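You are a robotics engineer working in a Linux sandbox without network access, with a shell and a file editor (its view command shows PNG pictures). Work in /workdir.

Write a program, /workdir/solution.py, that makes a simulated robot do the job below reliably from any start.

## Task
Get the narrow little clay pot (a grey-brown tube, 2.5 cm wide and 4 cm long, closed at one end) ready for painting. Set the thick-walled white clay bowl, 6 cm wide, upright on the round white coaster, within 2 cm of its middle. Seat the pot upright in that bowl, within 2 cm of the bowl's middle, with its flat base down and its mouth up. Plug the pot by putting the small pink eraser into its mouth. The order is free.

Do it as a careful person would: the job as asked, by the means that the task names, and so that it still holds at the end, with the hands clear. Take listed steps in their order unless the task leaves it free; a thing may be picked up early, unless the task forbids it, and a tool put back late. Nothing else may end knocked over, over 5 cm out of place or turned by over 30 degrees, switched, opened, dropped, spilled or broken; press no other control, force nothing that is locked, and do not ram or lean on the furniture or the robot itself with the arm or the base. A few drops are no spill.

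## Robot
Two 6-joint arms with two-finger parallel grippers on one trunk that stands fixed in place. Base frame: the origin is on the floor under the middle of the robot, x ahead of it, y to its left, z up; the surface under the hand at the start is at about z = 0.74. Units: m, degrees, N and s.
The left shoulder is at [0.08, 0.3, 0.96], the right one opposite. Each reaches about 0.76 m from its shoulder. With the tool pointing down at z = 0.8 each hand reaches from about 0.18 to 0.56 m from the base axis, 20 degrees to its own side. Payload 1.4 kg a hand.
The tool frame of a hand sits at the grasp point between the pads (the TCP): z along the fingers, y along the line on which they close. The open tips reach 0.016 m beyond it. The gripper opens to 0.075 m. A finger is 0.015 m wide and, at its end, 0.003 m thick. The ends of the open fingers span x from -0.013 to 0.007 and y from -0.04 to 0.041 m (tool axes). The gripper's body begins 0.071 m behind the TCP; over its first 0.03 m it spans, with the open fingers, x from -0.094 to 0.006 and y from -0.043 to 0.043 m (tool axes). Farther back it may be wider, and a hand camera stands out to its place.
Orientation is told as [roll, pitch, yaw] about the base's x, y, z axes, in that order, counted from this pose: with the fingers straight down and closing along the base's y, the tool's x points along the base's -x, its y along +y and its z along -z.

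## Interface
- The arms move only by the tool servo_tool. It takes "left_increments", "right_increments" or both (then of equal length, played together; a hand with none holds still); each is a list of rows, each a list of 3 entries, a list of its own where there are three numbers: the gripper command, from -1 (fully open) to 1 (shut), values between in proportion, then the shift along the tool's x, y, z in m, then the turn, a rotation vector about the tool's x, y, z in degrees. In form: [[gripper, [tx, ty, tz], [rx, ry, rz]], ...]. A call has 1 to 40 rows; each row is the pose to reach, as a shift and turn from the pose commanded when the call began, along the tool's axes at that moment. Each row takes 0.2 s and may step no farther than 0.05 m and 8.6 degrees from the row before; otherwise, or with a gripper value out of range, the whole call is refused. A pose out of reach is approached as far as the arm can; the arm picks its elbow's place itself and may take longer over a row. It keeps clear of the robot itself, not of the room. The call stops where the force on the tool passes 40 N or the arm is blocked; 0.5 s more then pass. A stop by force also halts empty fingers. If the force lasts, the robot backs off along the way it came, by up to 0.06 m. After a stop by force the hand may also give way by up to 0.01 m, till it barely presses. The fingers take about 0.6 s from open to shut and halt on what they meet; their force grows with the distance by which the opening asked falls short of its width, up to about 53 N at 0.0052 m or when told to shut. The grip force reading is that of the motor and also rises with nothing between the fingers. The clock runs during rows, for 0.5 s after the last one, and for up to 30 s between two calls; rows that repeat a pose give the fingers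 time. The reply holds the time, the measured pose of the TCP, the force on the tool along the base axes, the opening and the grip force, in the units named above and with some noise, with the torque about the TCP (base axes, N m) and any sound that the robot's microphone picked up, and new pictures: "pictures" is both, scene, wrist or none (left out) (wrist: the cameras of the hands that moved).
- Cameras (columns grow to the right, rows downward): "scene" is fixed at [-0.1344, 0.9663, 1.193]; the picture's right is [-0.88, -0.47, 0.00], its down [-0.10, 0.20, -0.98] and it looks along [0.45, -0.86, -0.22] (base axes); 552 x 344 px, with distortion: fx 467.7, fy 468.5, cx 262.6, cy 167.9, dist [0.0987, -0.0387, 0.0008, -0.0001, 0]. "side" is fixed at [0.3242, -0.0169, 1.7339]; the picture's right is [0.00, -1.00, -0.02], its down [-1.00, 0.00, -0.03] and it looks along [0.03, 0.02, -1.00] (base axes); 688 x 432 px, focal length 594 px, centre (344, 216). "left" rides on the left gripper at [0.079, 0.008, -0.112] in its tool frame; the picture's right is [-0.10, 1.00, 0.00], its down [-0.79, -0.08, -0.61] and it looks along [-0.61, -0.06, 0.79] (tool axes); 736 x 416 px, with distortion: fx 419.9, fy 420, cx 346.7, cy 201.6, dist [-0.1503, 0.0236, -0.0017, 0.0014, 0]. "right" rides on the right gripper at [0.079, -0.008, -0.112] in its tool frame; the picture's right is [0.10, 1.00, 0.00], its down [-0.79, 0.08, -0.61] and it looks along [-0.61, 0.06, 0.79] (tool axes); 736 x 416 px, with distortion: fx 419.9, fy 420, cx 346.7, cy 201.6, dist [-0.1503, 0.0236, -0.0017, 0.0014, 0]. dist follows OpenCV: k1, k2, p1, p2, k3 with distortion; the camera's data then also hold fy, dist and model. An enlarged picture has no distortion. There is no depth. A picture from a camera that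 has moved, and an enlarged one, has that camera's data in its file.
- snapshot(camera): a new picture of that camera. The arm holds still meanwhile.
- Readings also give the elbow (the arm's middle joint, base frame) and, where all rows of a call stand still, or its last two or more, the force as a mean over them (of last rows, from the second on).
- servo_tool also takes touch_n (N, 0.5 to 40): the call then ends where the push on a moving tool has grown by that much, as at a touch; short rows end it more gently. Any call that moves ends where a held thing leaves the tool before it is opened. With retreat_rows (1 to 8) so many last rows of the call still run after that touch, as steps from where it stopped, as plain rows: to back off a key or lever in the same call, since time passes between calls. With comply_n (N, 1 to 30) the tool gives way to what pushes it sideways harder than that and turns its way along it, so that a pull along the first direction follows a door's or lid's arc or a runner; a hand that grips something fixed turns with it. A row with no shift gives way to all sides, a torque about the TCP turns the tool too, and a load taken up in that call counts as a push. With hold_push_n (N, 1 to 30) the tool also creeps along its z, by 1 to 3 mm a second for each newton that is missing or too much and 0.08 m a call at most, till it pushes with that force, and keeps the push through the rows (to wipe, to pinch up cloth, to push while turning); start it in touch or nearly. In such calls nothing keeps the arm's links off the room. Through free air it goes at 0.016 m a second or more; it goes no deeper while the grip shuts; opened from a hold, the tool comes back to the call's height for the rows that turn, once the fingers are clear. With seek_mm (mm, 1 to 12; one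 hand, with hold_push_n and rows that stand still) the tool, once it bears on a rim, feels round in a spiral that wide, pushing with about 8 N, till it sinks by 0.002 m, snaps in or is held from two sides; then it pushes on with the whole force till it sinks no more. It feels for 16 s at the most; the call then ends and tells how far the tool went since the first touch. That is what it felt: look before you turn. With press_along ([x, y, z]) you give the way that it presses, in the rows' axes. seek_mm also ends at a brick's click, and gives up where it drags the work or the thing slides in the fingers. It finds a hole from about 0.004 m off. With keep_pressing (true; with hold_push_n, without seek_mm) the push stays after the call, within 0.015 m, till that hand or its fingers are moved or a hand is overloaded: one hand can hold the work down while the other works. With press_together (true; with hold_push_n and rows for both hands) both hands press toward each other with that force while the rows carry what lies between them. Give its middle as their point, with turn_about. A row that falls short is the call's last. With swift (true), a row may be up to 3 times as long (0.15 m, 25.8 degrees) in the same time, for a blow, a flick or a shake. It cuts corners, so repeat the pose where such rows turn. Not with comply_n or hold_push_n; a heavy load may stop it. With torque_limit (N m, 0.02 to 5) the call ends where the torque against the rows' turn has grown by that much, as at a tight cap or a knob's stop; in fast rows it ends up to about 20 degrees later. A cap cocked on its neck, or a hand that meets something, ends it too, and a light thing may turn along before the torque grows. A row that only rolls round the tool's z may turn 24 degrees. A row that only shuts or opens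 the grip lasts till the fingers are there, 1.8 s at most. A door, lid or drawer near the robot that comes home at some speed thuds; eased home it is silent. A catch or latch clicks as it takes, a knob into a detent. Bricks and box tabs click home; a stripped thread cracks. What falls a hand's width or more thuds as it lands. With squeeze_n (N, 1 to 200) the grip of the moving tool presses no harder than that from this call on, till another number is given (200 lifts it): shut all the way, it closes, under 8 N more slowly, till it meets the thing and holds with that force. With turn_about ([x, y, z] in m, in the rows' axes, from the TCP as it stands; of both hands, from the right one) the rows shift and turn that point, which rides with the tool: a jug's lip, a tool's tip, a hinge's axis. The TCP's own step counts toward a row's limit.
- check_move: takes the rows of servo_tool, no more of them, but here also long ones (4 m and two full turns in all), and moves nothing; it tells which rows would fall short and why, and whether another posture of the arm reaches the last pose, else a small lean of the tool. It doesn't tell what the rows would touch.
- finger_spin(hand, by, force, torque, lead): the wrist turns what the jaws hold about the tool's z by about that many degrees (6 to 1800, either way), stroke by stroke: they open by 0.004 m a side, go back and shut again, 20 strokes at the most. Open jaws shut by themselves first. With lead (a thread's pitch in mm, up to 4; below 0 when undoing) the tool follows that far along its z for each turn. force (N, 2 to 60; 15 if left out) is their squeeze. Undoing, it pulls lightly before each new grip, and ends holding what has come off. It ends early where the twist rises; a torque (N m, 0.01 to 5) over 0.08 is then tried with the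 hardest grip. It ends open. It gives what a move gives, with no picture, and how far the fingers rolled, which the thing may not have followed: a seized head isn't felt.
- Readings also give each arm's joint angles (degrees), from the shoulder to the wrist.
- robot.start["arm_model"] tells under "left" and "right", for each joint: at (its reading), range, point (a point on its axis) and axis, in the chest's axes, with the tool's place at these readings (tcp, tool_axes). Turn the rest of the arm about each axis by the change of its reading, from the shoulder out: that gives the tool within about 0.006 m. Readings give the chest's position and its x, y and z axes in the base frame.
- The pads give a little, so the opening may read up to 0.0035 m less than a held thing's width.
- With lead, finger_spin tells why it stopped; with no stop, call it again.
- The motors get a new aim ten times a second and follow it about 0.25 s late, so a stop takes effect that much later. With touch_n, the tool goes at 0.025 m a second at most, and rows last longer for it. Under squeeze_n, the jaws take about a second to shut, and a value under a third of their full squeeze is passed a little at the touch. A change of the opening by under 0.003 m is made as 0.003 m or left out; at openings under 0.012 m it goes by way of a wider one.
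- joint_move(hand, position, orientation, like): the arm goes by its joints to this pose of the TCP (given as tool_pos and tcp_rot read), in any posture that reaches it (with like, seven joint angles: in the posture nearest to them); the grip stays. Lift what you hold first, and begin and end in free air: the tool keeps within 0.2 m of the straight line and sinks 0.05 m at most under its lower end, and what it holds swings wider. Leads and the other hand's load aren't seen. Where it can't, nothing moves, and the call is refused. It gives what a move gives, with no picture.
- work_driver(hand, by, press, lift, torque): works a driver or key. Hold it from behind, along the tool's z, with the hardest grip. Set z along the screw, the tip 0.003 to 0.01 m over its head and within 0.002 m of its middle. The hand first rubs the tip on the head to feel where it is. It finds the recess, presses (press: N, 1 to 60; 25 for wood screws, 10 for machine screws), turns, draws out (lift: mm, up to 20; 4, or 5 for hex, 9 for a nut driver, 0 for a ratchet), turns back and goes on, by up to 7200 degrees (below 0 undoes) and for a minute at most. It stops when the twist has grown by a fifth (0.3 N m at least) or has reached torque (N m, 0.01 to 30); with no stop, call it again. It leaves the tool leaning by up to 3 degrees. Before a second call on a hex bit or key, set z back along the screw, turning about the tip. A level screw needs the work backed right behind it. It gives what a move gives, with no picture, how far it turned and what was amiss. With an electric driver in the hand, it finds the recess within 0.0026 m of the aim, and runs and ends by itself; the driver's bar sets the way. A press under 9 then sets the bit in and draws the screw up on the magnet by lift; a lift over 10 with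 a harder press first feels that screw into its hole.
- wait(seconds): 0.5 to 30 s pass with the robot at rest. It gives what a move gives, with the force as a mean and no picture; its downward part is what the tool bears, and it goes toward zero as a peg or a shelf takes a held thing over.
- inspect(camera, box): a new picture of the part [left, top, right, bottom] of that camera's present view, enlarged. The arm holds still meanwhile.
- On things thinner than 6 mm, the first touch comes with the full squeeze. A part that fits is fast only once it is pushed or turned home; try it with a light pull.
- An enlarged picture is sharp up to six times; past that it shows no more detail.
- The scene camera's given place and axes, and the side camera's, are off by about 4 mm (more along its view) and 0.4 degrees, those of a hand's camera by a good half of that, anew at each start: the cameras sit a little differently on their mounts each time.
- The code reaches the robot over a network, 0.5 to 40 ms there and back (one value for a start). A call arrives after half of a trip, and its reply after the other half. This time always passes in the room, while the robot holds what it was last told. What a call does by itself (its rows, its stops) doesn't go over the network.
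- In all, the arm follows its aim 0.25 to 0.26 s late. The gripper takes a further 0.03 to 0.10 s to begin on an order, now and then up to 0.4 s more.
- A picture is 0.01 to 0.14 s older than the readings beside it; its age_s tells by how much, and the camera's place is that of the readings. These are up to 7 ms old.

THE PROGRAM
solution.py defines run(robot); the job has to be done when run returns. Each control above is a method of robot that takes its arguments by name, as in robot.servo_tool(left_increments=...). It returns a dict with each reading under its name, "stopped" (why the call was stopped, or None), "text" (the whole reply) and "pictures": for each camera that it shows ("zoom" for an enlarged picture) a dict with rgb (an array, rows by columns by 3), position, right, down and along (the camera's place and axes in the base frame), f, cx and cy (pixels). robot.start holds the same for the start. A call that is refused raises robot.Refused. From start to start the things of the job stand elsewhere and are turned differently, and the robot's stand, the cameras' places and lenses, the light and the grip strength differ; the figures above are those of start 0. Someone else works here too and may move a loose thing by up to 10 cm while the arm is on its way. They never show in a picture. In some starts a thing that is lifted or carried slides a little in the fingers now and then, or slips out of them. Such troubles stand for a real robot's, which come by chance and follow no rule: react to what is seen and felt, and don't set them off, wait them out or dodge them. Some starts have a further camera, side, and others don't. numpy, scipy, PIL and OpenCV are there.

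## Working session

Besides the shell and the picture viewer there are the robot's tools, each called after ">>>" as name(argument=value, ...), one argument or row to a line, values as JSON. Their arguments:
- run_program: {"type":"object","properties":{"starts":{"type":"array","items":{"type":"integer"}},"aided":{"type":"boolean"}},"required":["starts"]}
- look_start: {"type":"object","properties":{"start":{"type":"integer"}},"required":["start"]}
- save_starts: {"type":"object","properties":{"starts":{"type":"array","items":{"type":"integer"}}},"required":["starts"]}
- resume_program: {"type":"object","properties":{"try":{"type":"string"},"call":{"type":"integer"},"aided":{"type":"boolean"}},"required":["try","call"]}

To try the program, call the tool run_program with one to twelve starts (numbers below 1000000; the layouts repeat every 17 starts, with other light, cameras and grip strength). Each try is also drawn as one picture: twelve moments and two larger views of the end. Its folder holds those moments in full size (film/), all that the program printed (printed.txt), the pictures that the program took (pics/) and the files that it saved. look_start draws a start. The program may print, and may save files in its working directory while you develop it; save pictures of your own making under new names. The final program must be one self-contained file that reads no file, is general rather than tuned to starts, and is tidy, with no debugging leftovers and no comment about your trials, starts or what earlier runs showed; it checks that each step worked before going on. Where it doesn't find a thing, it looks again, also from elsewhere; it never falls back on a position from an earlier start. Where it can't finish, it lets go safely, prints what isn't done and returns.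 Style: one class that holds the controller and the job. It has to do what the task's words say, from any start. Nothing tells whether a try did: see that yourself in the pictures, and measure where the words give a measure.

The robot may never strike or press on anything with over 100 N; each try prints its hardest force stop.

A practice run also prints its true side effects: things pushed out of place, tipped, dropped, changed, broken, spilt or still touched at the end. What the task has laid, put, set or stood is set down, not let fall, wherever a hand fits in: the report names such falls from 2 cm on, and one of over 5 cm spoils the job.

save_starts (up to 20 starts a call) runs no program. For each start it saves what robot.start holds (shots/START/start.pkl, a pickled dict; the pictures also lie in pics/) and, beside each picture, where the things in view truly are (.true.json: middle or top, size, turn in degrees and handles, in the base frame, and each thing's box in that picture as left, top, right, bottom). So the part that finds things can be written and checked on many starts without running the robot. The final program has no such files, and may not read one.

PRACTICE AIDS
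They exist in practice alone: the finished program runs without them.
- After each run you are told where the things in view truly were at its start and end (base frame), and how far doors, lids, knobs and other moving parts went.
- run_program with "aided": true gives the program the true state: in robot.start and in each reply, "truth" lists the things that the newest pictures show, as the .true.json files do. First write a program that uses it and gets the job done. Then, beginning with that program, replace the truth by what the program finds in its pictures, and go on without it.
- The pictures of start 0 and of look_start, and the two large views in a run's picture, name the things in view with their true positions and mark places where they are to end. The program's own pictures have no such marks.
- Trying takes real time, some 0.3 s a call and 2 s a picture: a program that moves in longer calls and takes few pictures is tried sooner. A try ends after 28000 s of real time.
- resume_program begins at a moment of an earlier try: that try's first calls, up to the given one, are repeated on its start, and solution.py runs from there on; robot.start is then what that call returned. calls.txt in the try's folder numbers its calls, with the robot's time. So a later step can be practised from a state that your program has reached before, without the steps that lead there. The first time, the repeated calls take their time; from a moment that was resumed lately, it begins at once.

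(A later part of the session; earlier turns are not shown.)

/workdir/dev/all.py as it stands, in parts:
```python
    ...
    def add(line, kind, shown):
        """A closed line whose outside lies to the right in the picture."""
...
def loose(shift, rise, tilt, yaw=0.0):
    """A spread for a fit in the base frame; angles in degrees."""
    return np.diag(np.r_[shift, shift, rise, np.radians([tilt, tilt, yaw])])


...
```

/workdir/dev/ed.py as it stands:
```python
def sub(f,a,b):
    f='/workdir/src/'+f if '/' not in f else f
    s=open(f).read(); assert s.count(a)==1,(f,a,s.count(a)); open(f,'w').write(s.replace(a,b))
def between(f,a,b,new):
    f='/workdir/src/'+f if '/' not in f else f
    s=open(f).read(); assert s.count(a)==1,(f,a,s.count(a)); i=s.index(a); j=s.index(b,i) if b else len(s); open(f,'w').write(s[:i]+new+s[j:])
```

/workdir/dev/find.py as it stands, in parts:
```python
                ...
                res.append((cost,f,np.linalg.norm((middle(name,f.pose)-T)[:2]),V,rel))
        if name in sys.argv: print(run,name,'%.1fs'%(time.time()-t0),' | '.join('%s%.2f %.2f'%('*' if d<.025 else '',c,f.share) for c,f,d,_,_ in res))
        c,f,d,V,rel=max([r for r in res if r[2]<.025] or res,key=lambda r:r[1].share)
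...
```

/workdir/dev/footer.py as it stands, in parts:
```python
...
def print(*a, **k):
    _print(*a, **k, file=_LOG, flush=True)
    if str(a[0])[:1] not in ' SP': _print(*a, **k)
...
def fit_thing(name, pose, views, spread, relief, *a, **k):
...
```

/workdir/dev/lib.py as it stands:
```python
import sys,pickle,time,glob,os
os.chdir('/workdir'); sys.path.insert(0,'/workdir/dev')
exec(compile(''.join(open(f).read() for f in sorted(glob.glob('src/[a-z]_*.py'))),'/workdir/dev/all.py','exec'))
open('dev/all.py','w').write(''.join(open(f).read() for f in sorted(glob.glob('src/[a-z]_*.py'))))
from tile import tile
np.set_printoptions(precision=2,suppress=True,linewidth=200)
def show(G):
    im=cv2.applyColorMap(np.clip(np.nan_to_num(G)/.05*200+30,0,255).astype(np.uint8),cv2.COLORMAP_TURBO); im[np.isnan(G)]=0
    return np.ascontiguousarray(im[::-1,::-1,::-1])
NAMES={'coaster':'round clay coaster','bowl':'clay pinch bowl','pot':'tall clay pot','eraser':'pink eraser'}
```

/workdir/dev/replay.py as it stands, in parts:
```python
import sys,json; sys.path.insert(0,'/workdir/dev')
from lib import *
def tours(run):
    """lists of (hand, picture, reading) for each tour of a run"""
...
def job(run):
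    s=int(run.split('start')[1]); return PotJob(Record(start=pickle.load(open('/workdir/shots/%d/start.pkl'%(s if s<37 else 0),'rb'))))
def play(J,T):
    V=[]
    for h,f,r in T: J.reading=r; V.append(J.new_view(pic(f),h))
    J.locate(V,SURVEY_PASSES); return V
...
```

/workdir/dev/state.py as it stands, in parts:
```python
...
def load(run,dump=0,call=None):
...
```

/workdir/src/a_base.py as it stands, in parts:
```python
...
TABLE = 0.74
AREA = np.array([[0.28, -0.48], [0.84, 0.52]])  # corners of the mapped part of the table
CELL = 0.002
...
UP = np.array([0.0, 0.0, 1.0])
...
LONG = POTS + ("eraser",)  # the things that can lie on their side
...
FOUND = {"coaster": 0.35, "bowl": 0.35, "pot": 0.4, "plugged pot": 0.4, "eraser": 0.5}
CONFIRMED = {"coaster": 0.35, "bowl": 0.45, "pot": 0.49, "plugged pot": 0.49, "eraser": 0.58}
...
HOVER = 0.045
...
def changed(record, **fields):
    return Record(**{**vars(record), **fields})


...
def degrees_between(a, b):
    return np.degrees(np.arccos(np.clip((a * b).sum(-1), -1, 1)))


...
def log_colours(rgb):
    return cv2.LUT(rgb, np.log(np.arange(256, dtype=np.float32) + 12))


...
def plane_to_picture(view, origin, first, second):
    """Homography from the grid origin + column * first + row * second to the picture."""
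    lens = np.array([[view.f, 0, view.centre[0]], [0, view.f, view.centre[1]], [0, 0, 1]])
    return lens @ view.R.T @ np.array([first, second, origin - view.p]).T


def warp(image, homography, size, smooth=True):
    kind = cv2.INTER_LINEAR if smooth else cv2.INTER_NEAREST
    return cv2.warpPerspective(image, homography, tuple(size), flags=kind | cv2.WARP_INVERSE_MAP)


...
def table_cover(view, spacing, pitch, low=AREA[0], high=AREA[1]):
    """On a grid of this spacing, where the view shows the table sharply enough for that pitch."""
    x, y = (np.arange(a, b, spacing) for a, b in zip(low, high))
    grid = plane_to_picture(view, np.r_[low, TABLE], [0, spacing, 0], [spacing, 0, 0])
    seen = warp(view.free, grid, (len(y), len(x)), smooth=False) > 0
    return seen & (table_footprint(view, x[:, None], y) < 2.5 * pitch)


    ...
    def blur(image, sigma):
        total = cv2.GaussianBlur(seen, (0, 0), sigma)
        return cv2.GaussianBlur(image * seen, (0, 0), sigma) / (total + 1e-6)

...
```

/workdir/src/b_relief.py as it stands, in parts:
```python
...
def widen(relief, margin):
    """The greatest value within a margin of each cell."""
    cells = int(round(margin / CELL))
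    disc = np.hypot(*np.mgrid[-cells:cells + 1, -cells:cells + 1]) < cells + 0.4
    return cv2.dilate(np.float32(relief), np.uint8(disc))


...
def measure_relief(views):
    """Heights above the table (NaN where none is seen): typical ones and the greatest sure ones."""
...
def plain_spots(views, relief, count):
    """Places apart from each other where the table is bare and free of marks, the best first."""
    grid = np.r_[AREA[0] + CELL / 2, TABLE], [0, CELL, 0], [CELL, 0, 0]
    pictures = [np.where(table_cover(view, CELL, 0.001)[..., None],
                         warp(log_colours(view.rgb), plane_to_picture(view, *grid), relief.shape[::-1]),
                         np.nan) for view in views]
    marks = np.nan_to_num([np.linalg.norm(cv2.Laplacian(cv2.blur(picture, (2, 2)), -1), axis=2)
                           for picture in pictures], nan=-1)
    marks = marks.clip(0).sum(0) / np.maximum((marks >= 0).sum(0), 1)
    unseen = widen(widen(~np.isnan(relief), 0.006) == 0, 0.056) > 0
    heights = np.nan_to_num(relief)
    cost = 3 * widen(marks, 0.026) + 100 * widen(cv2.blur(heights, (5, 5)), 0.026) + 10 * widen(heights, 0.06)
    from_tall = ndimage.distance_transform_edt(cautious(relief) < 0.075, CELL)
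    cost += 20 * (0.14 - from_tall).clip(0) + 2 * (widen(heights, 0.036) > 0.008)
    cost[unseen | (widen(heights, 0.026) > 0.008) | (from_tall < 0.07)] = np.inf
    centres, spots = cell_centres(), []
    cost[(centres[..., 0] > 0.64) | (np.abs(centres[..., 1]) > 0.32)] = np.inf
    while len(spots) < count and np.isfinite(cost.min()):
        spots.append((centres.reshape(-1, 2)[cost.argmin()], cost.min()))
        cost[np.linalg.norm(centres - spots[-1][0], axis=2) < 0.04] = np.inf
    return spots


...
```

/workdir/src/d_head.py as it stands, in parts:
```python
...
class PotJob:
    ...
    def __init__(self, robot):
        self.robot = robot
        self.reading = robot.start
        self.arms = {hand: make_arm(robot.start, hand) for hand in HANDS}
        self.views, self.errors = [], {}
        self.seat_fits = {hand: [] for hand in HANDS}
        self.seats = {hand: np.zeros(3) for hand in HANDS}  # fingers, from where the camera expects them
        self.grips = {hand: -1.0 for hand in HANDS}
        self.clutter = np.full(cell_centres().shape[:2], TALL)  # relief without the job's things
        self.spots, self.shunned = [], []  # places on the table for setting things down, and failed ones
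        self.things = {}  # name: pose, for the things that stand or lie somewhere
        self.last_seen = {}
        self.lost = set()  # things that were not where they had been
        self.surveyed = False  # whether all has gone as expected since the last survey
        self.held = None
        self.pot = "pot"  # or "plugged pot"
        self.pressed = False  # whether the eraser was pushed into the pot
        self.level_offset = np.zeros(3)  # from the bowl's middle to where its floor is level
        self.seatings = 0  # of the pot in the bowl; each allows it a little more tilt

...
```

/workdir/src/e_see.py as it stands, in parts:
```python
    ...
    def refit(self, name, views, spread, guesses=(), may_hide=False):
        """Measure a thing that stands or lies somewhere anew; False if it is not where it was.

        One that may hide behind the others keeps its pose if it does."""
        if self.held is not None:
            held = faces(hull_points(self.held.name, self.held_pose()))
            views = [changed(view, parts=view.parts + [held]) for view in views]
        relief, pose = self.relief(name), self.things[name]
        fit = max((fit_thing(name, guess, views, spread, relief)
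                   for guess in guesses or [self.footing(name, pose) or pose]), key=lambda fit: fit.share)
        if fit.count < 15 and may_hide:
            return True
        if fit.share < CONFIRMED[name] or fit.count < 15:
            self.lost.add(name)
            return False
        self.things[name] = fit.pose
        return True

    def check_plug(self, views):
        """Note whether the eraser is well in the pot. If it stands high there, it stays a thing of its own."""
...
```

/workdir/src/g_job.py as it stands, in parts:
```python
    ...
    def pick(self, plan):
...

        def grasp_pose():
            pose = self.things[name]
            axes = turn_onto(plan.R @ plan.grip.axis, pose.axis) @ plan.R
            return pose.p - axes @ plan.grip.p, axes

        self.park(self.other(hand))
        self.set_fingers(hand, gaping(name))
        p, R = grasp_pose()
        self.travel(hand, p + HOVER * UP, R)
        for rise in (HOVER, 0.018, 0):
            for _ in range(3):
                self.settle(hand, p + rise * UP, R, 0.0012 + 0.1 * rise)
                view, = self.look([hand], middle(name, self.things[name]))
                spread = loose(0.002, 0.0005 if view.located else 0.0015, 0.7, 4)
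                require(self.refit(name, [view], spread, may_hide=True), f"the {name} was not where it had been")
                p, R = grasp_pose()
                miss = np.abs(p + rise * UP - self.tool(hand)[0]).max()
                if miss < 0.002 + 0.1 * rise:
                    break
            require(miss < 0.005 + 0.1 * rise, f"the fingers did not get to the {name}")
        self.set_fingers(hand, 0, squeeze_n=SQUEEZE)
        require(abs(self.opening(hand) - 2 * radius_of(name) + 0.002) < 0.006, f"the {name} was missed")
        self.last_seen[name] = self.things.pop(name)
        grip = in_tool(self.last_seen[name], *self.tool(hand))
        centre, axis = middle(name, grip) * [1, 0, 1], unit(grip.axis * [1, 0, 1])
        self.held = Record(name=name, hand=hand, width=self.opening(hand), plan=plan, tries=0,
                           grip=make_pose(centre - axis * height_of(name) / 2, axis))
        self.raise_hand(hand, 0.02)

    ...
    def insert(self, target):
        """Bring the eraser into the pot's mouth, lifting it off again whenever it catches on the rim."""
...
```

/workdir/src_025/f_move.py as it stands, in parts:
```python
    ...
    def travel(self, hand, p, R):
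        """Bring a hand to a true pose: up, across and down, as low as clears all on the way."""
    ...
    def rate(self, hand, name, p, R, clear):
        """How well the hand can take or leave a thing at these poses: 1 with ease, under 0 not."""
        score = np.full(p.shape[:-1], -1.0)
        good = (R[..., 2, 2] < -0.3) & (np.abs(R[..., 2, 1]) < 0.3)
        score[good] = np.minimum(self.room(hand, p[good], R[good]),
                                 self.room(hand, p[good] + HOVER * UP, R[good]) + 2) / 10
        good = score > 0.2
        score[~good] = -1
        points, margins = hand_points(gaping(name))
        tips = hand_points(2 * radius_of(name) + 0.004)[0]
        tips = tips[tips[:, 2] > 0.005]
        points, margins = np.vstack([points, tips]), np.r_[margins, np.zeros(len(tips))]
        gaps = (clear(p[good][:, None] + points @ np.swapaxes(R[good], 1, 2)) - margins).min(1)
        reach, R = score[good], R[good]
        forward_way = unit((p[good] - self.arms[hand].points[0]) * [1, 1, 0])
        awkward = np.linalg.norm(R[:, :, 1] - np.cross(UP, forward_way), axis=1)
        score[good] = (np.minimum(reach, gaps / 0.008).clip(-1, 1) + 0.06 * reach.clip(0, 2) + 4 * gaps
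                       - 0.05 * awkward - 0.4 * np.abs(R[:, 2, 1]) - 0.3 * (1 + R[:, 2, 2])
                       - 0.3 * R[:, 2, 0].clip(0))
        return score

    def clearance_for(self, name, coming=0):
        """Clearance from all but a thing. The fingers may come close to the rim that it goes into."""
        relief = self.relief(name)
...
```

```bash
cd /workdir; cat dev/lg.sh; grep -vE "^  glide" runs/028_start38/log.txt | cut -c1-230 | sed -n '1,150p' | grep -vE "settle"; ls runs/028_start38
```

```text
# lg.sh run from-pattern [lines]
sed -n "/$2/,\$p" /workdir/runs/$1/log.txt | grep -v "^  glide" | sed 's/  */ /g; s/\[ /[/g' | head -${3:-30} | cut -c1-${4:-260}
   find bowl True | 0.61-0.04 n786 [415  49 749] t0 | 0.38-0.23 n686 [688 419 750] t0 | 0.31-0.21 n744 [645 127 749] t0
   find coaster True | 0.65-0.04 n930 [ 444 -122  743] t0 | 0.26-0.20 n815 [411  57 743] t0 | 0.25-0.20 n810 [411  51 743] t0
   find pot True | 0.60-0.05 n836 [ 406 -206  752] t89 | 0.45-0.05 n848 [ 407 -206  751] t90 | 0.33-0.18 n605 [408  44 751] t90
   find eraser True | 0.89-0.05 n418 [522  -3 751] t0 | 0.48-0.25 n453 [457 -54 747] t90 | 0.37-0.19 n457 [527  -3 747] t90
SURVEY {'bowl': array([415.4,  49.8, 749.6]), 'coaster': array([ 444.6, -122.8,  743.1]), 'pot': (array([ 406.3, -206.3,  752.2]), array([0., 1., 0.])), 'eraser': array([522. ,  -3.7, 752. ])} seats {'left': array([ 0.3,  1.3, -2.
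PLAN pot right lean 60 z [-0.01, -0.49, -0.87] -> (array([517., -67., 760.]), array([0., 0., 1.])) v 0.67 t 24
  fingers r 40.6 -> 40.9 force 0.0 
   look r [ 1.7 -4.8 -0.5] 0.7 {'bowl': ([0.415, 0.055, 0.751], 0), 'coaster': ([0.445, -0.115, 0.744], 0), 'pot': ([0.408, -0.197, 0.753], 88), 'eraser': ([0.52, 0.005, 0.753], 0)}
    fit#0 pot share 0.82 n 115 moved [-0.  -0.2 -0.1] turned 0.6 tilt 89.9 base [ 406.  -226.4   12.2]
   look r [ 1.2 -0.   0.1] 0.1 
    fit#1 pot share 0.77 n 115 moved [-0.1  0.  -0.2] turned 0.1 tilt 89.9 base [ 405.9 -226.4   12.2]
   look r [-0.  -0.3 -0.2] 0.1 
    fit#2 pot share 0.77 n 114 moved [ 0.   0.1 -0.2] turned 0.3 tilt 89.9 base [ 406.1 -226.3   12.2]
  fingers r 0.0 -> 24.8 force 16.2 
 PICKED
   look r [-0.1  0.2 -0.1] 0.0 {'pot': ([0.409, -0.196, 0.772], 88)}
    fit#3 pot share 0.74 n 97 moved [-1.1  0.3 -2. ] turned 2.8 tilt 87.0 base [ 408.1 -225.1   29.1]
  dest None [517. -67. 740.] score 0.93 z [0.68, 0.39, -0.62] free 18.0
  outlook (array([512.9, 123.6, 876.9]), array([ 0. , -0.6, -0.8]))
   look r [-2.  -2.2 -0.3] 0.8 l [ 1.7  1.1 -1.6] 0.6 {'pot': ([0.511, -0.062, 0.779], 8)}
    fit#4 pot share 0.84 n 173 moved [-2.3 -1.8  0.2] turned 2.3 tilt 8.2 base [509.7 -72.5  18.7]
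   look r [ 0.3 -0.5 -0.1] 0.0 l [ 0.6  0.9 -0.1] 0.0 {'pot': ([0.518, -0.058, 0.765], 7)}
    fit#6 pot share 0.82 n 188 moved [ 0.4 -0.8 -0.3] turned 0.0 tilt 8.1 base [517.2 -68.8   4.6]
  sink 0.4 [ 0.3 -0.3  0.4]
  fingers r 40.6 -> 40.7 force 0.0 
   look l [ 0.5  1.  -0.1] 0.0 r [-0.  -0.3 -0.4] 0.0 {'pot': ([0.515, -0.062, 0.762], 7)}
    fit#8 pot share 0.77 n 249 moved [-0.1 -4.2  1. ] turned 6.2 tilt 6.2 base [515.8 -69.2   1.1]
 PUT
PLAN eraser right lean 20 z [0.27, 0.22, -0.94] -> seat v 1.03 t 102
  fingers r 32.0 -> 31.7 force 0.0 
   look r [ 1.4 -1.3 -1.5] 0.3 
    fit#10 eraser share 0.94 n 69 moved [-0.2 -0.2  0.2] turned 0.2 tilt 0.2 base [521.8  -4.    0.2]
   look r [ 0.  -0.2 -0.2] 0.1 
    fit#11 eraser share 0.97 n 70 moved [0.1 0.  0. ] turned 0.1 tilt 0.1 base [521.9  -4.    0. ]
   look r [-0.5 -0.4 -0.7] 0.1 {'pot': ([0.516, -0.062, 0.762], 7)}
    fit#12 eraser share 0.97 n 70 moved [ 0.1 -0.  -0. ] turned 0.0 tilt 0.0 base [522.  -4.  -0.]
  fingers r 0.0 -> 15.0 force 16.1 
 PICKED
   look r [-0.2  0.1 -0.3] 0.1 {'pot': ([0.515, -0.062, 0.762], 7), 'eraser': ([0.519, 0.004, 0.77], 1)}
    fit#13 eraser share 0.87 n 50 moved [-0.4  1.4 -1.4] turned 0.9 tilt 0.8 base [522.3  -3.9  16.2]
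  dest pot [517.4 -72.2 771.9] score 1.12 z [0.26, 0.2, -0.94] free 13.3
  outlook (array([449.5, 105.9, 917.8]), array([ 0.2, -0.5, -0.8]))
   look r [-0.8  1.2 -0.3] 0.2 l [-0.4  0.1 -0.4] 0.1 {'eraser': ([0.515, -0.064, 0.814], 6)}
    fit#14 eraser share 0.86 n 96 moved [-0.6 -0.5 -0.2] turned 1.0 tilt 5.9 base [515.7 -71.8  61.2]
    fit#16 pot share 0.65 n 300 moved [ 0.  -0.4  0.9] turned 5.1 tilt 5.1 base [516.2 -69.9   1. ]
   look r [ 0.  -0.1  0.1] 0.1 l [ 0.1 -0.4  0. ] 0.0 {'eraser': ([0.518, -0.065, 0.798], 6)}
    fit#18 eraser share 0.84 n 93 moved [ 0.5 -0.5  0.1] turned 0.9 tilt 6.0 base [518.5 -73.   44.8]
    fit#20 pot share 0.68 n 248 moved [-0.1  0.   0.9] turned 5.2 tilt 5.2 base [516.1 -69.9   1. ]
   look r [ 0.1  0.  -0. ] 0.0 l [-0.  0. -0.] 0.1 
    fit#22 eraser share 0.83 n 94 moved [-0.1 -0.1  0.1] turned 0.2 tilt 6.2 base [518.2 -73.3  44.7]
    fit#24 pot share 0.67 n 249 moved [-0.  -0.   0.9] turned 5.2 tilt 5.2 base [516.1 -69.9   1. ]
  sink -2.0 [-0.4 -0.7 11.7] [ 0.1 -0.9  9.4] [-1.  -0.9  6.3] [-0.  -0.6  3.5] [-0.9 -0.8 -1.4] [ 0.6  0.6 -2. ]
  fingers r 32.0 -> 32.0 force 0.0 
   look l [ 0.  -0.1  0. ] 0.0 r [ 0.2 -0.2  0.1] 0.0 {'pot': ([0.516, -0.062, 0.762], 6), 'eraser': ([0.517, -0.063, 0.773], 5)}
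    fit#26 pot share 0.82 n 226 moved [ 0.5 -0.2  0.5] turned 5.5 tilt 5.5 base [516.4 -70.    0.6]
   plug top 42.5
 PUT
PLAN bowl right lean 15 z [0.14, 0.22, -0.97] -> seat v 1.22 t 166
  fingers r 73.2 -> 73.5 force 0.1 
   look r [ 0.1 -0.6 -0.4] 0.2 
    fit#28 bowl share 0.66 n 124 moved [ 0.5 -1.6 -0.1] turned 0.2 tilt 0.2 base [415.9  48.2  -0.1]
   look r [-0.9 -0.3 -1.3] 0.2 
    fit#29 bowl share 0.69 n 119 moved [ 0.2 -0.3 -0. ] turned 0.2 tilt 0.2 base [416.1  47.9  -0. ]
   look r [-0.3  0.2 -0.3] 0.1 
    fit#30 bowl share 0.67 n 116 moved [ 0.2  0.1 -0.1] turned 0.3 tilt 0.3 base [416.3  47.9  -0.1]
  fingers r 0.0 -> 55.9 force 16.0 
 PICKED
   look r [-0.   0.1 -0.2] 0.1 {'bowl': ([0.412, 0.057, 0.769], 0), 'eraser': ([0.517, -0.063, 0.773], 6)}
    fit#31 bowl share 0.70 n 110 moved [-1.1  0.4 -0.2] turned 0.7 tilt 0.9 base [413.7  49.5  18.4]
  dest coaster [ 444.6 -122.8  746.1] score 1.18 z [0.23, 0.14, -0.96] free 7.8
  outlook (array([435.2, 111.4, 908.2]), array([ 0. , -0.6, -0.8]))
   look r [-0.1 -0.   0.1] 0.2 l [-0.1  0.2  0. ] 0.0 {'bowl': ([0.443, -0.115, 0.779], 1)}
    fit#32 bowl share 0.73 n 177 moved [0.2 0.3 0.9] turned 0.5 tilt 0.9 base [ 443.  -123.3   27.9]
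    fit#34 coaster share 0.60 n 192 moved [-0.  -0.8 -0.5] turned 0.1 tilt 0.1 base [ 444.6 -123.6   -0.5]
   look r [0.  0.1 0. ] 0.1 l [-0.  0. -0.] 0.0 {'bowl': ([0.444, -0.114, 0.761], 1)}
    fit#36 bowl share 0.75 n 177 moved [ 0.2  0.3 -0.2] turned 0.3 tilt 0.8 base [ 444.1 -122.5   10. ]
    fit#38 coaster share 0.60 n 169 moved [-0.   0.1 -0.5] turned 0.1 tilt 0.1 base [ 444.5 -123.5   -0.5]
  sink 0.1 [0.3 0.9 0.1]
  fingers r 73.2 -> 72.9 force 0.1 
   look l [-0.  -0.  -0.1] 0.0 r [ 0.1 -0.1  0.2] 0.0 {'bowl': ([0.445, -0.114, 0.757], 0)}
    fit#40 bowl share 0.74 n 233 moved [ 0.2  1.6 -0.3] turned 1.3 tilt 1.3 base [ 444.8 -122.2    6.2]
    fit#42 coaster share 0.52 n 159 moved [ 0.3 -0.  -0.5] turned 0.2 tilt 0.2 base [ 444.8 -123.6   -0.5]
 PUT
PLAN plugged pot right lean 20 z [0.28, 0.2, -0.94] -> seat v 1.20 t 217
  fingers r 40.6 -> 39.9 force 0.0 
   look r [ 0.2 -0.3  0.2] 0.1 
    fit#44 plugged pot share 0.43 n 121 moved [ 1.2 -0.4  0.2] turned 0.4 tilt 0.4 base [518.7 -72.7   0.2]
Trouble: the plugged pot was not where it had been
   find bowl True | 0.64-0.03 n739 [ 444 -121  756] t1 | 0.52-0.11 n738 [ 447 -120  750] t0 | 0.32-0.14 n797 [384 166 756] t0
   find coaster True | 0.49-0.10 n669 [ 444 -123  743] t1 | 0.27-0.24 n864 [612  89 743] t1 | 0.21-0.21 n926 [659  75 743] t1
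   find plugged pot True | 0.58-0.10 n756 [517 -72 764] t6 | 0.35-0.19 n710 [ 458 -126  758] t90 | 0.33-0.19 n622 [ 461 -129  758] t90
   plug top 42.3
SURVEY {'bowl': array([ 444.7, -121.1,  756.3]), 'coaster': array([ 444.7, -123.3,  743.1]), 'plugged pot': array([517.6, -72.1, 764.5])} seats {'left': array([ 1.9,  2.4, -2.8]), 'right': array([-0. , -3.7,  0. ])}
PLAN plugged pot right lean 20 z [0.28, 0.2, -0.94] -> seat v 1.19 t 257
  fingers r 40.6 -> 42.0 force 0.0 
   look r [ 0.2 -0.2  0.2] 0.0 
    fit#45 plugged pot share 0.42 n 121 moved [0.  0.9 0.1] turned 1.6 tilt 1.6 base [517.2 -70.6   0.1]
Trouble: the plugged pot was not where it had been
   find bowl True | 0.64-0.03 n735 [ 444 -121  756] t1 | 0.51-0.13 n734 [ 447 -120  750] t0 | 0.33-0.14 n795 [384 165 756] t0
   find coaster True | 0.50-0.10 n661 [ 444 -123  743] t2 | 0.27-0.23 n855 [612  91 743] t1 | 0.23-0.20 n917 [653  72 742] t1
   find plugged pot True | 0.51-0.03 n757 [517 -71 764] t2 | 0.38-0.19 n718 [ 454 -130  758] t90 | 0.34-0.19 n638 [ 451 -133  758] t90
   plug top 43.5
SURVEY {'bowl': array([ 444.8, -121.2,  756.2]), 'coaster': array([ 444.8, -123.4,  743.2]), 'plugged pot': array([517.4, -71.4, 764.3])} seats {'left': array([ 1.7,  2.4, -2.7]), 'right': array([-0. , -3.8,  0.1])}
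PLAN plugged pot right lean 20 z [0.28, 0.2, -0.94] -> seat v 1.22 t 318
  fingers r 40.6 -> 41.8 force 0.1 
   look r [ 0.2 -0.2  0.4] 0.1 
    fit#46 plugged pot share 0.45 n 120 moved [ 0.6 -1.4  0.2] turned 0.1 tilt 0.1 base [517.9 -72.8   0.2]
Trouble: the plugged pot was not where it had been
   find bowl True | 0.65-0.03 n736 [ 444 -121  756] t1 | 0.52-0.11 n736 [ 447 -120  750] t0 | 0.41-0.20 n785 [690 418 749] t0
   find coaster True | 0.52-0.10 n671 [ 444 -123  743] t2 | 0.26-0.24 n869 [612  87 743] t0 | 0.23-0.22 n889 [652  80 742] t1
   find plugged pot True | 0.50-0.04 n759 [517 -71 764] t2 | 0.39-0.19 n540 [ 436 -122  758] t90 | 0.42-0.25 n1065 [671 415 752] t90
   plug top 43.3
SURVEY {'bowl': array([ 444.9, -121.2,  756.2]), 'coaster': array([ 444.8, -123.4,  743.3]), 'plugged pot': array([517.4, -71.4, 764.2])} seats {'left': array([ 1.6,  2.3, -2.6]), 'right': array([-0.2, -3.8,  0.1])}
PLAN plugged pot right lean 20 z [0.28, 0.2, -0.94] -> seat v 1.22 t 381
  fingers r 40.6 -> 42.0 force 0.0 
   look r [ 0.1 -0.1  0.1] 0.0 
    fit#47 plugged pot share 0.43 n 120 moved [ 0.9 -1.   0.3] turned 0.4 tilt 0.4 base [518.2 -72.5   0.3]
Trouble: the plugged pot was not where it had been
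   find bowl True | 0.64-0.03 n735 [ 444 -121  756] t1 | 0.51-0.13 n736 [ 447 -120  750] t0 | 0.33-0.15 n795 [383 166 756] t0
   find coaster True | 0.51-0.10 n674 [ 444 -123  743] t3 | 0.26-0.24 n867 [612  88 743] t0 | 0.24-0.22 n911 [652  71 742] t1
   find plugged pot True | 0.50-0.04 n757 [517 -71 764] t2 | 0.40-0.27 n910 [369 159 751] t90 | 0.31-0.18 n641 [ 437 -106  758] t90
   plug top 43.4
SURVEY {'bowl': array([ 444.9, -121.3,  756.2]), 'coaster': array([ 444.8, -123.4,  743.4]), 'plugged pot': array([517.5, -71.4, 764.2])} seats {'left': array([ 1.1,  1.8, -2.4]), 'right': array([-0.2, -3.8,  0. ])}
PLAN plugged pot right lean 20 z [0.28, 0.2, -0.94] -> seat v 1.22 t 443
  fingers r 40.6 -> 42.3 force 0.0 
   look r [ 0.1 -0.1  0. ] 0.1 
    fit#48 plugged pot share 0.45 n 121 moved [ 0.9 -0.9  0.3] turned 0.5 tilt 0.5 base [518.3 -72.4   0.3]
Trouble: the plugged pot was not where it had been
   find bowl True | 0.65-0.03 n734 [ 444 -121  756] t1 | 0.51-0.12 n732 [ 447 -120  750] t0 | 0.38-0.20 n762 [688 423 750] t0
   find coaster True | 0.51-0.10 n679 [ 444 -123  743] t3 | 0.27-0.25 n859 [611  87 743] t0 | 0.22-0.20 n923 [656  77 743] t0
   find plugged pot True | 0.50-0.04 n758 [517 -71 764] t2 | 0.39-0.19 n517 [ 436 -122  758] t90 | 0.39-0.26 n912 [369 159 751] t90
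   plug top 43.5
SURVEY {'bowl': array([ 445. , -121.6,  756.1]), 'coaster': array([ 444.8, -123.4,  743.6]), 'plugged pot': array([517.5, -71.5, 764.2])} seats {'left': array([ 0.5,  1.4, -2.3]), 'right': array([-0.2, -3.8,  0.1])}
PLAN plugged pot right lean 20 z [0.28, 0.2, -0.94] -> seat v 1.22 t 506
  fingers r 40.6 -> 42.0 force 0.1 
   look r [0. 0. 0.] 0.0 
    fit#49 plugged pot share 0.45 n 122 moved [ 1.  -0.8  0.2] turned 0.4 tilt 0.4 base [518.4 -72.4   0.2]
Trouble: the plugged pot was not where it had been
   find bowl True | 0.64-0.03 n736 [ 444 -120  756] t1 | 0.50-0.12 n735 [ 447 -119  750] t0 | 0.32-0.15 n797 [389 165 756] t0
   find coaster True | 0.50-0.10 n681 [ 444 -123  743] t3 | 0.22-0.20 n922 [659  71 743] t1 | 0.27-0.25 n885 [612  88 743] t0
calls.txt
cmd.pkl
film
film.png
fits.pkl
fits0.jpg
fits1.jpg
log.txt
pics
printed.txt
relief0.png
relief1.png
relief2.png
relief3.png
relief4.png
relief5.png
relief6.png
relief7.png
relief8.png
relief9.png
solution.py
state0.pkl
state1.pkl
state2.pkl
state3.pkl
state4.pkl
state5.pkl
state6.pkl
state7.pkl
state8.pkl
state9.pkl
```

View /workdir/runs/028_start38/fits1.jpg

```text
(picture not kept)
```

```bash
cd /workdir; cat > dev/spots.py <<'EOF'
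import sys; sys.path.insert(0,'/workdir/dev')
from replay import *
out=[]
for run in sys.argv[1:]:
    f=f'/tmp/views_{run}.pkl'
    if not os.path.exists(f):
        T=tours(run)[0]; J=job(run); V=play(J,T); a,b=measure_relief(V); pickle.dump((V,a),open(f,'wb'))
    V,a=pickle.load(open(f,'rb'))
    S=plain_spots(V,a,20); print(run,[(np.int32(s*1e3).tolist(),round(float(c),2)) for s,c in S])
    P=.001; grid=np.r_[AREA[0]+P/2,TABLE],[0,P,0],[P,0,0]; size=(1000,560)
    ims=np.array([np.where(table_cover(v,P,.001)[:560,:1000,None],warp(v.rgb,plane_to_picture(v,*grid),size),np.nan) for v in V],np.float32)
    import warnings; warnings.simplefilter('ignore')
    im=np.uint8(np.clip(np.nan_to_num(np.nanmedian(ims,0))*1.2,0,255))
    im=np.ascontiguousarray(im[::-1,::-1])
    for s,c in S:
        r,k=(s-AREA[0])/P; cv2.circle(im,(int(1000-k),int(560-r)),13,(255,0,0),1); cv2.putText(im,'%.2f'%c,(int(1000-k)-14,int(560-r)-15),0,.4,(0,0,255),1)
    out.append(im[130:520,150:850])
cv2.imwrite('view/spots.png',np.vstack([np.hstack(out[i:i+2]) for i in range(0,len(out),2)])[...,::-1])
EOF
python dev/spots.py 028_start38 028_start37 028_start39 028_start42
```

```text
028_start38 [([525, 151], -0.01), ([549, 183], 0.05), ([507, 115], 0.05), ([509, 193], 0.08), ([513, 75], 0.1), ([547, 117], 0.12), ([481, 243], 0.15), ([639, 209], 0.18), ([391, -72], 0.2), ([571, 149], 0.22), ([525, -154], 0.24), ([483, 161], 0.25), ([477, 0], 0.29), ([489, 39], 0.3), ([475, 91], 0.3), ([517, -66], 0.31), ([523, 231], 0.33), ([639, 263], 0.36), ([583, 39], 0.4), ([553, 67], 0.47)]
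028_start37 [([617, 257], 0.03), ([587, 201], 0.04), ([591, 157], 0.1), ([625, 215], 0.11), ([487, -2], 0.13), ([639, -64], 0.13), ([551, -18], 0.16), ([609, 297], 0.23), ([627, 175], 0.25), ([555, 177], 0.29), ([559, 131], 0.33), ([639, 27], 0.36), ([579, 241], 0.37), ([621, 129], 0.37), ([537, 95], 0.38), ([639, -24], 0.4), ([599, -64], 0.43), ([575, 319], 0.45), ([607, 0], 0.62), ([513, 195], 0.65)]
028_start39 [([561, -4], 0.18), ([637, 109], 0.34), ([549, -318], 0.34), ([631, -12], 0.37), ([639, 319], 0.43), ([639, 233], 0.45), ([567, 193], 0.61), ([589, -318], 0.62), ([639, -84], 0.77), ([553, -44], 0.8), ([593, -28], 0.81), ([629, -314], 1.89), ([549, 35], 2.34), ([639, 149], 2.47), ([637, 273], 2.62), ([639, -130], 2.63), ([605, 83], 2.88), ([559, 319], 2.99)]
028_start42 [([575, 297], 0.05), ([639, 65], 0.07), ([637, -36], 0.1), ([597, -36], 0.11), ([577, 149], 0.12), ([639, 25], 0.12), ([615, 297], 0.13), ([589, 259], 0.13), ([639, 105], 0.14), ([599, 95], 0.18), ([441, 69], 0.19), ([545, 269], 0.25), ([639, 159], 0.25), ([605, 3], 0.26), ([557, -34], 0.27), ([519, 37], 0.3), ([541, 319], 0.3), ([603, 181], 0.31), ([561, 111], 0.31), ([525, 157], 0.32)]
```

View /workdir/view/spots.png

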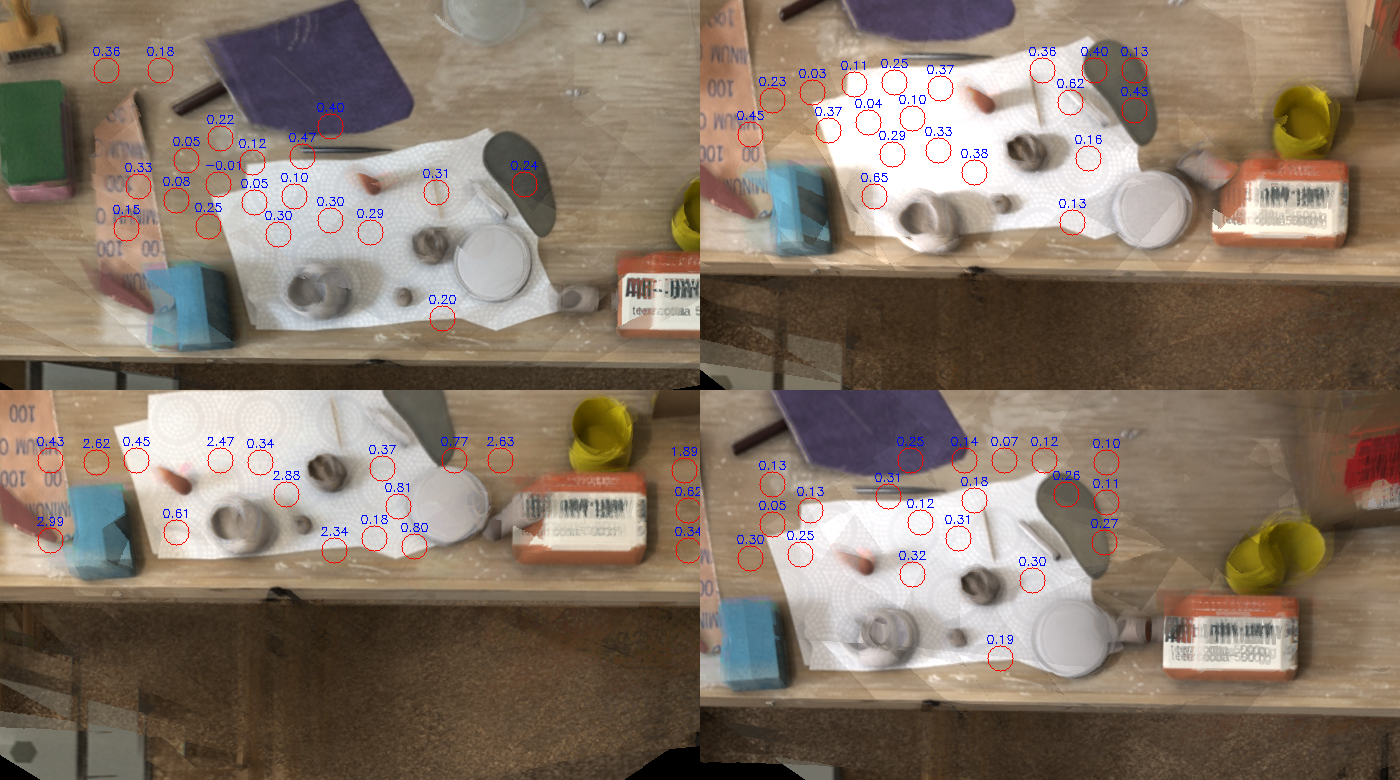

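```bash
cd /workdir; cat > /tmp/e4.py <<'EOF'
import sys; sys.path.insert(0,'/workdir/dev')
from ed import *
between('b_relief.py','def plain_spots','''    unseen = widen(widen(~np.isnan(relief), 0.006)''','''def table_marks(views):
    """How much each cell differs in colour from those around it; flat things show by this alone."""
    grid = np.r_[AREA[0] + CELL / 2, TABLE], [0, CELL, 0], [CELL, 0, 0]
    total, count = 0, 0
    for view in views:
        seen = cv2.erode(np.uint8(table_cover(view, CELL, 0.001)), np.ones((9, 9)))
        colours = warp(cv2.GaussianBlur(log_colours(view.rgb), (0, 0), 1), plane_to_picture(view, *grid),
                       seen.shape[::-1])
        contrast = np.linalg.norm(colours - cv2.GaussianBlur(colours, (0, 0), 2), axis=2)
        total, count = total + contrast * seen, count + seen
    return total / np.maximum(count, 1)


def plain_spots(views, relief, count):
    """Places apart from each other where the table is bare and free of marks, the best first."""
    marks = table_marks(views)
''')
EOF
python /tmp/e4.py; cat >> dev/spots.py <<'EOF'
out=[]
for run in sys.argv[1:]:
    V,a=pickle.load(open(f'/tmp/views_{run}.pkl','rb')); m=table_marks(V)
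    im=cv2.applyColorMap(np.uint8(np.clip(cv2.resize(m,None,fx=2,fy=2)/.4*255,0,255)),cv2.COLORMAP_TURBO)[::-1,::-1]
    out.append(im[130:520,150:850])
cv2.imwrite('view/marks.png',np.vstack([np.hstack(out[i:i+2]) for i in range(0,len(out),2)]))
EOF
python dev/spots.py 028_start38 028_start37 028_start39 028_start42 >/dev/null
```

```text
(no output)
```

View /workdir/view/marks.png

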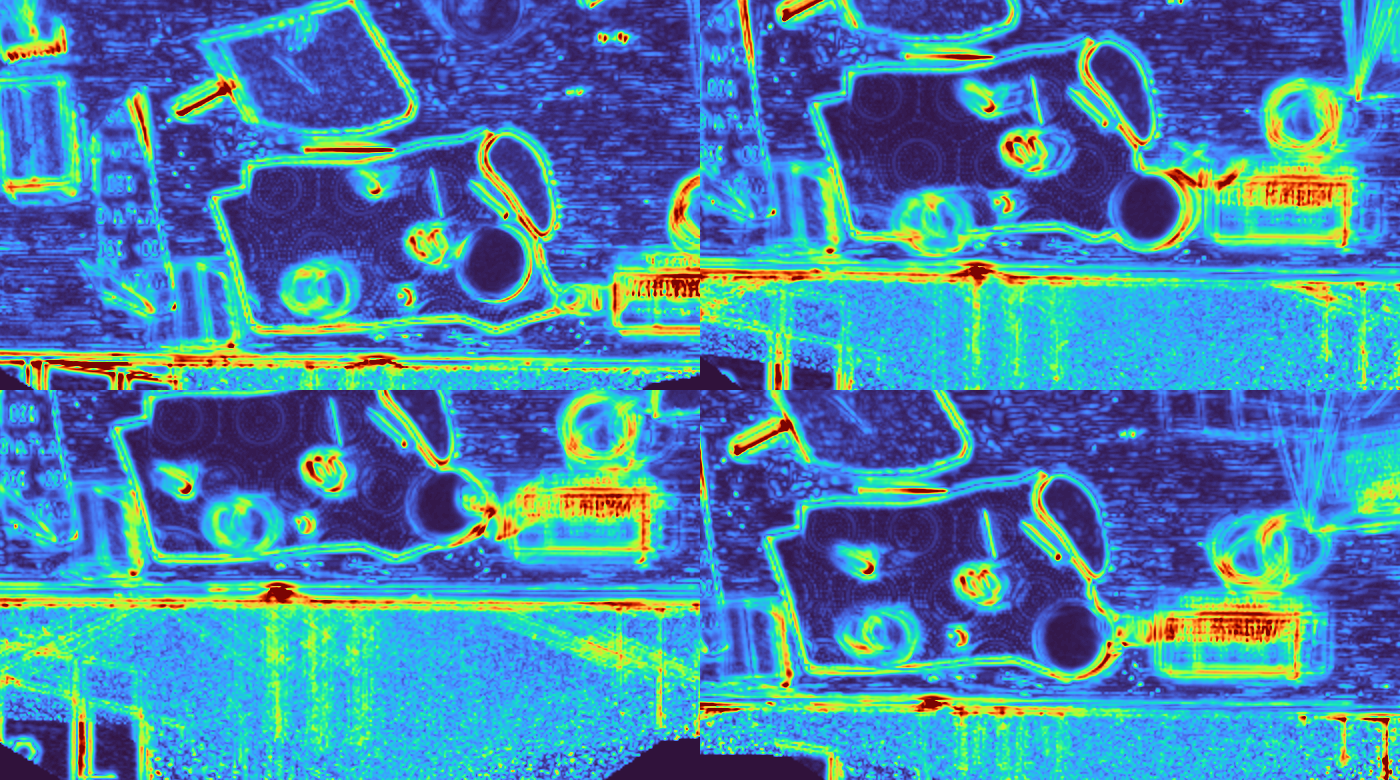

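```bash
cd /workdir; cat > /tmp/e5.py <<'EOF'
import sys; sys.path.insert(0,'/workdir/dev')
from ed import *
sub('b_relief.py','''    marks = table_marks(views)
''','''    marks = (table_marks(views) - 0.07).clip(0, 0.08)
''')
sub('b_relief.py','''    cost = 3 * widen(marks, 0.026) + 100 * widen(cv2.blur(heights, (5, 5)), 0.026) + 10 * widen(heights, 0.06)
''','''    cost = 50 * widen(marks, 0.016) + 15 * widen(marks, 0.026)
    cost += 100 * widen(cv2.blur(heights, (5, 5)), 0.026) + 10 * widen(heights, 0.06)
''')
EOF
python /tmp/e5.py; python dev/spots.py 028_start38 028_start37 028_start39 028_start42 025_start26 025_start28 >/dev/null
```

```text
(no output)
```

View /workdir/view/spots.png

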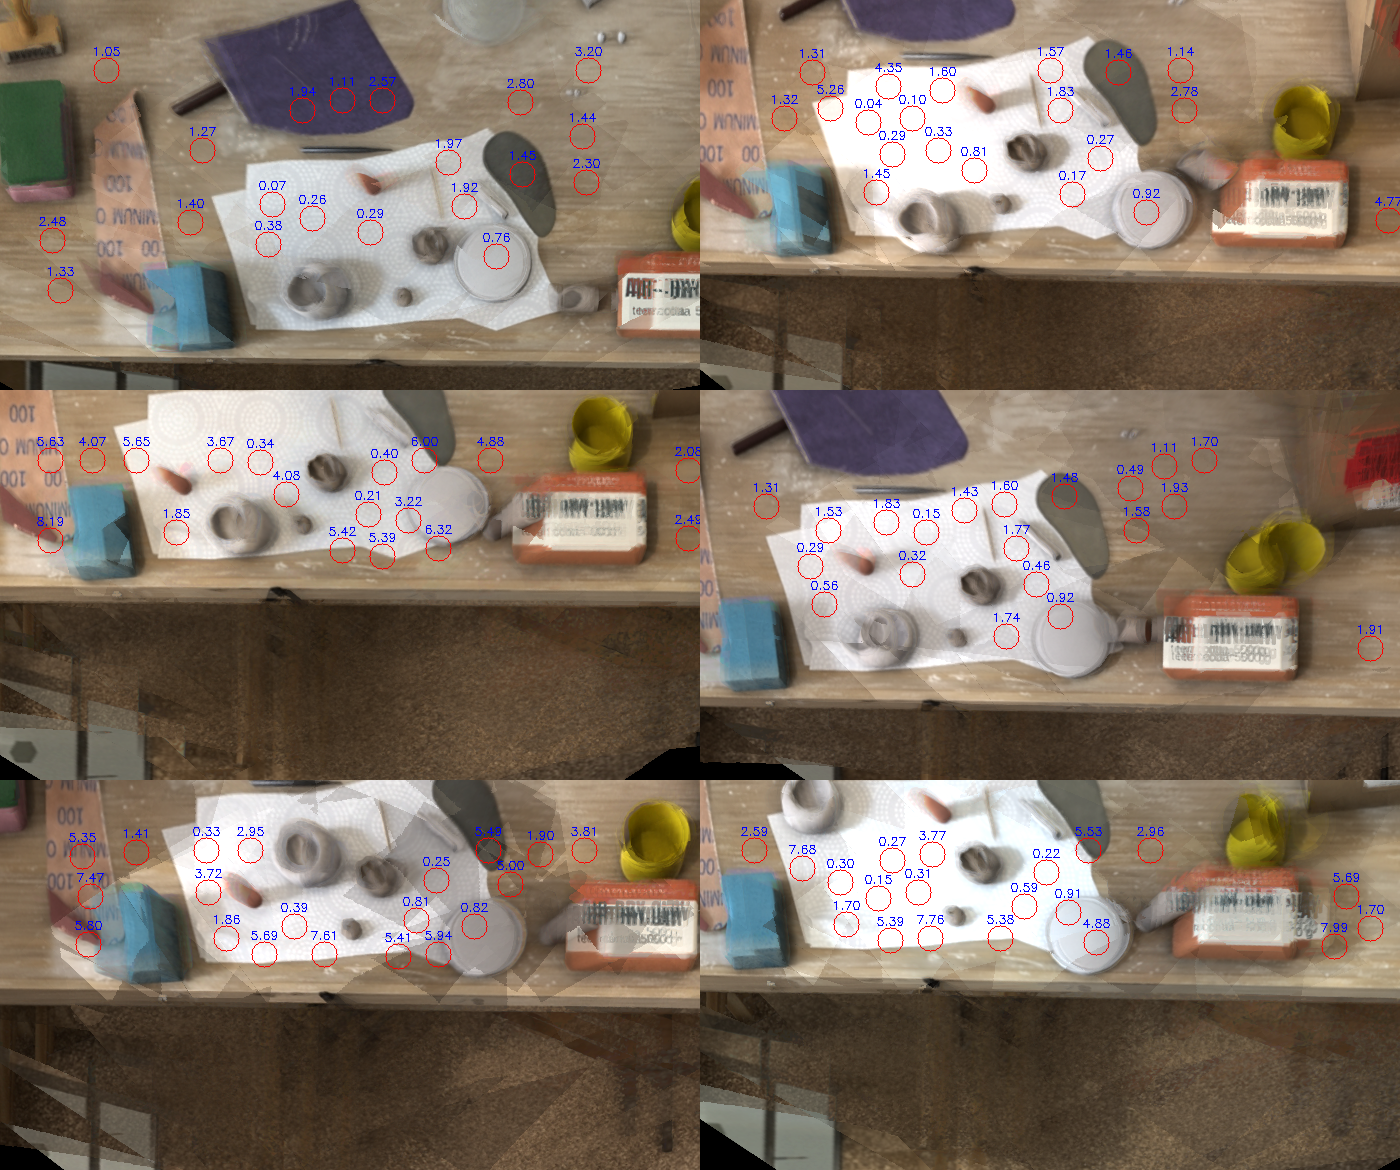

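```bash
cd /workdir; cat > /tmp/e6.py <<'EOF'
import sys; sys.path.insert(0,'/workdir/dev')
from ed import *
sub('e_see.py','''        if fit.count < 15 and may_hide:
            return True
        if fit.share < CONFIRMED[name] or fit.count < 15:
            self.lost.add(name)
''','''        if fit.count < 15 and may_hide:
            return True
        if fit.share < CONFIRMED[name] + 0.1 and name in LONG:
            leaning = fit_thing(name, pose, views, loose(0.003, 0.002, 5, 5), relief)
            fit = leaning if leaning.share > fit.share + 0.08 else fit
        if fit.share < self.needed[name] or fit.count < 15:
            self.needed[name] = max(self.needed[name] - 0.04, FOUND[name])
            self.lost.add(name)
''')
sub('d_head.py','''        self.surveyed = False  # whether''','''        self.needed = dict(CONFIRMED)  # eased for a thing that keeps getting lost
        self.failed_grasps = []  # poses of the tool, since a thing was last taken
        self.surveyed = False  # whether''')
sub('g_job.py','''        p, R = grasp_pose()
        self.travel(hand, p + HOVER * UP, R)
''','''        p, R = grasp_pose()
        self.failed_grasps.append((p, R))
        self.travel(hand, p + HOVER * UP, R)
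''')
sub('g_job.py','''        self.last_seen[name] = self.things.pop(name)
''','''        self.failed_grasps, self.last_seen[name] = [], self.things.pop(name)
''')
sub('f_move.py','''                       - 0.3 * R[:, 2, 0].clip(0))
        return score''','''                       - 0.3 * R[:, 2, 0].clip(0))
        for place, axes in self.failed_grasps:
            alike = (np.einsum("kij,ij->k", R, axes) - 2.7).clip(0) / 0.3
            score[good] -= 0.1 * alike * (np.linalg.norm(p[good] - place, axis=1) < 0.03)
        return score''')
EOF
python /tmp/e6.py; sh dev/build.sh; grep -n "snapshot\|inspect\|wait" runs/028_start38/calls.txt | head -0; python - <<'EOF'
import sys; sys.path.insert(0,'/workdir/dev')
from lib import *
L=pickle.load(open('runs/028_start38/fits.pkl','rb'))
for n,name,pose,slim,spread,rel,f,truth in L:
    if n<44: continue
    V=[changed(v,rgb=cv2.imdecode(v.rgb,1),valid=cv2.imdecode(v.valid,0)) for v in slim]
    g=fit_thing(name,pose,V,loose(.003,.002,5,5),cv2.imdecode(rel,0)/1000.)
    print(n,'%.2f %.2f'%(f.share,g.share),g.pose.p*1e3,degrees_between(g.pose.axis,UP))
EOF
grep -n " 21[5-9]\.\| 22[0-3]\." runs/028_start38/calls.txt | head -20
```

```text
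2052 solution.py
44 0.43 0.76 [516.05 -70.16 741.71] 5.617226561574363
45 0.42 0.76 [516.09 -70.12 741.6 ] 5.621748287186048
46 0.45 0.76 [516.63 -69.71 740.33] 5.906826234463103
47 0.43 0.75 [516.04 -70.19 741.87] 5.8594542903691575
48 0.45 0.73 [516.17 -70.11 741.6 ] 5.78451649328743
49 0.45 0.75 [516.14 -70.09 741.59] 5.820264314300912
50 0.42 0.75 [516.37 -69.96 741.08] 5.79142419844248
51 0.43 0.75 [516.1  -70.13 741.66] 5.812970532648667
52 0.44 0.75 [516.04 -70.21 741.87] 5.848083655782345
53 0.47 0.76 [516.48 -69.83 740.77] 5.773036321638214
163:163 215.8 s servo_tool
164:164 216.9 s wait
165:165 216.9 s snapshot
166:166 216.9 s snapshot
167:167 217.0 s inspect
168:168 217.0 s inspect
```

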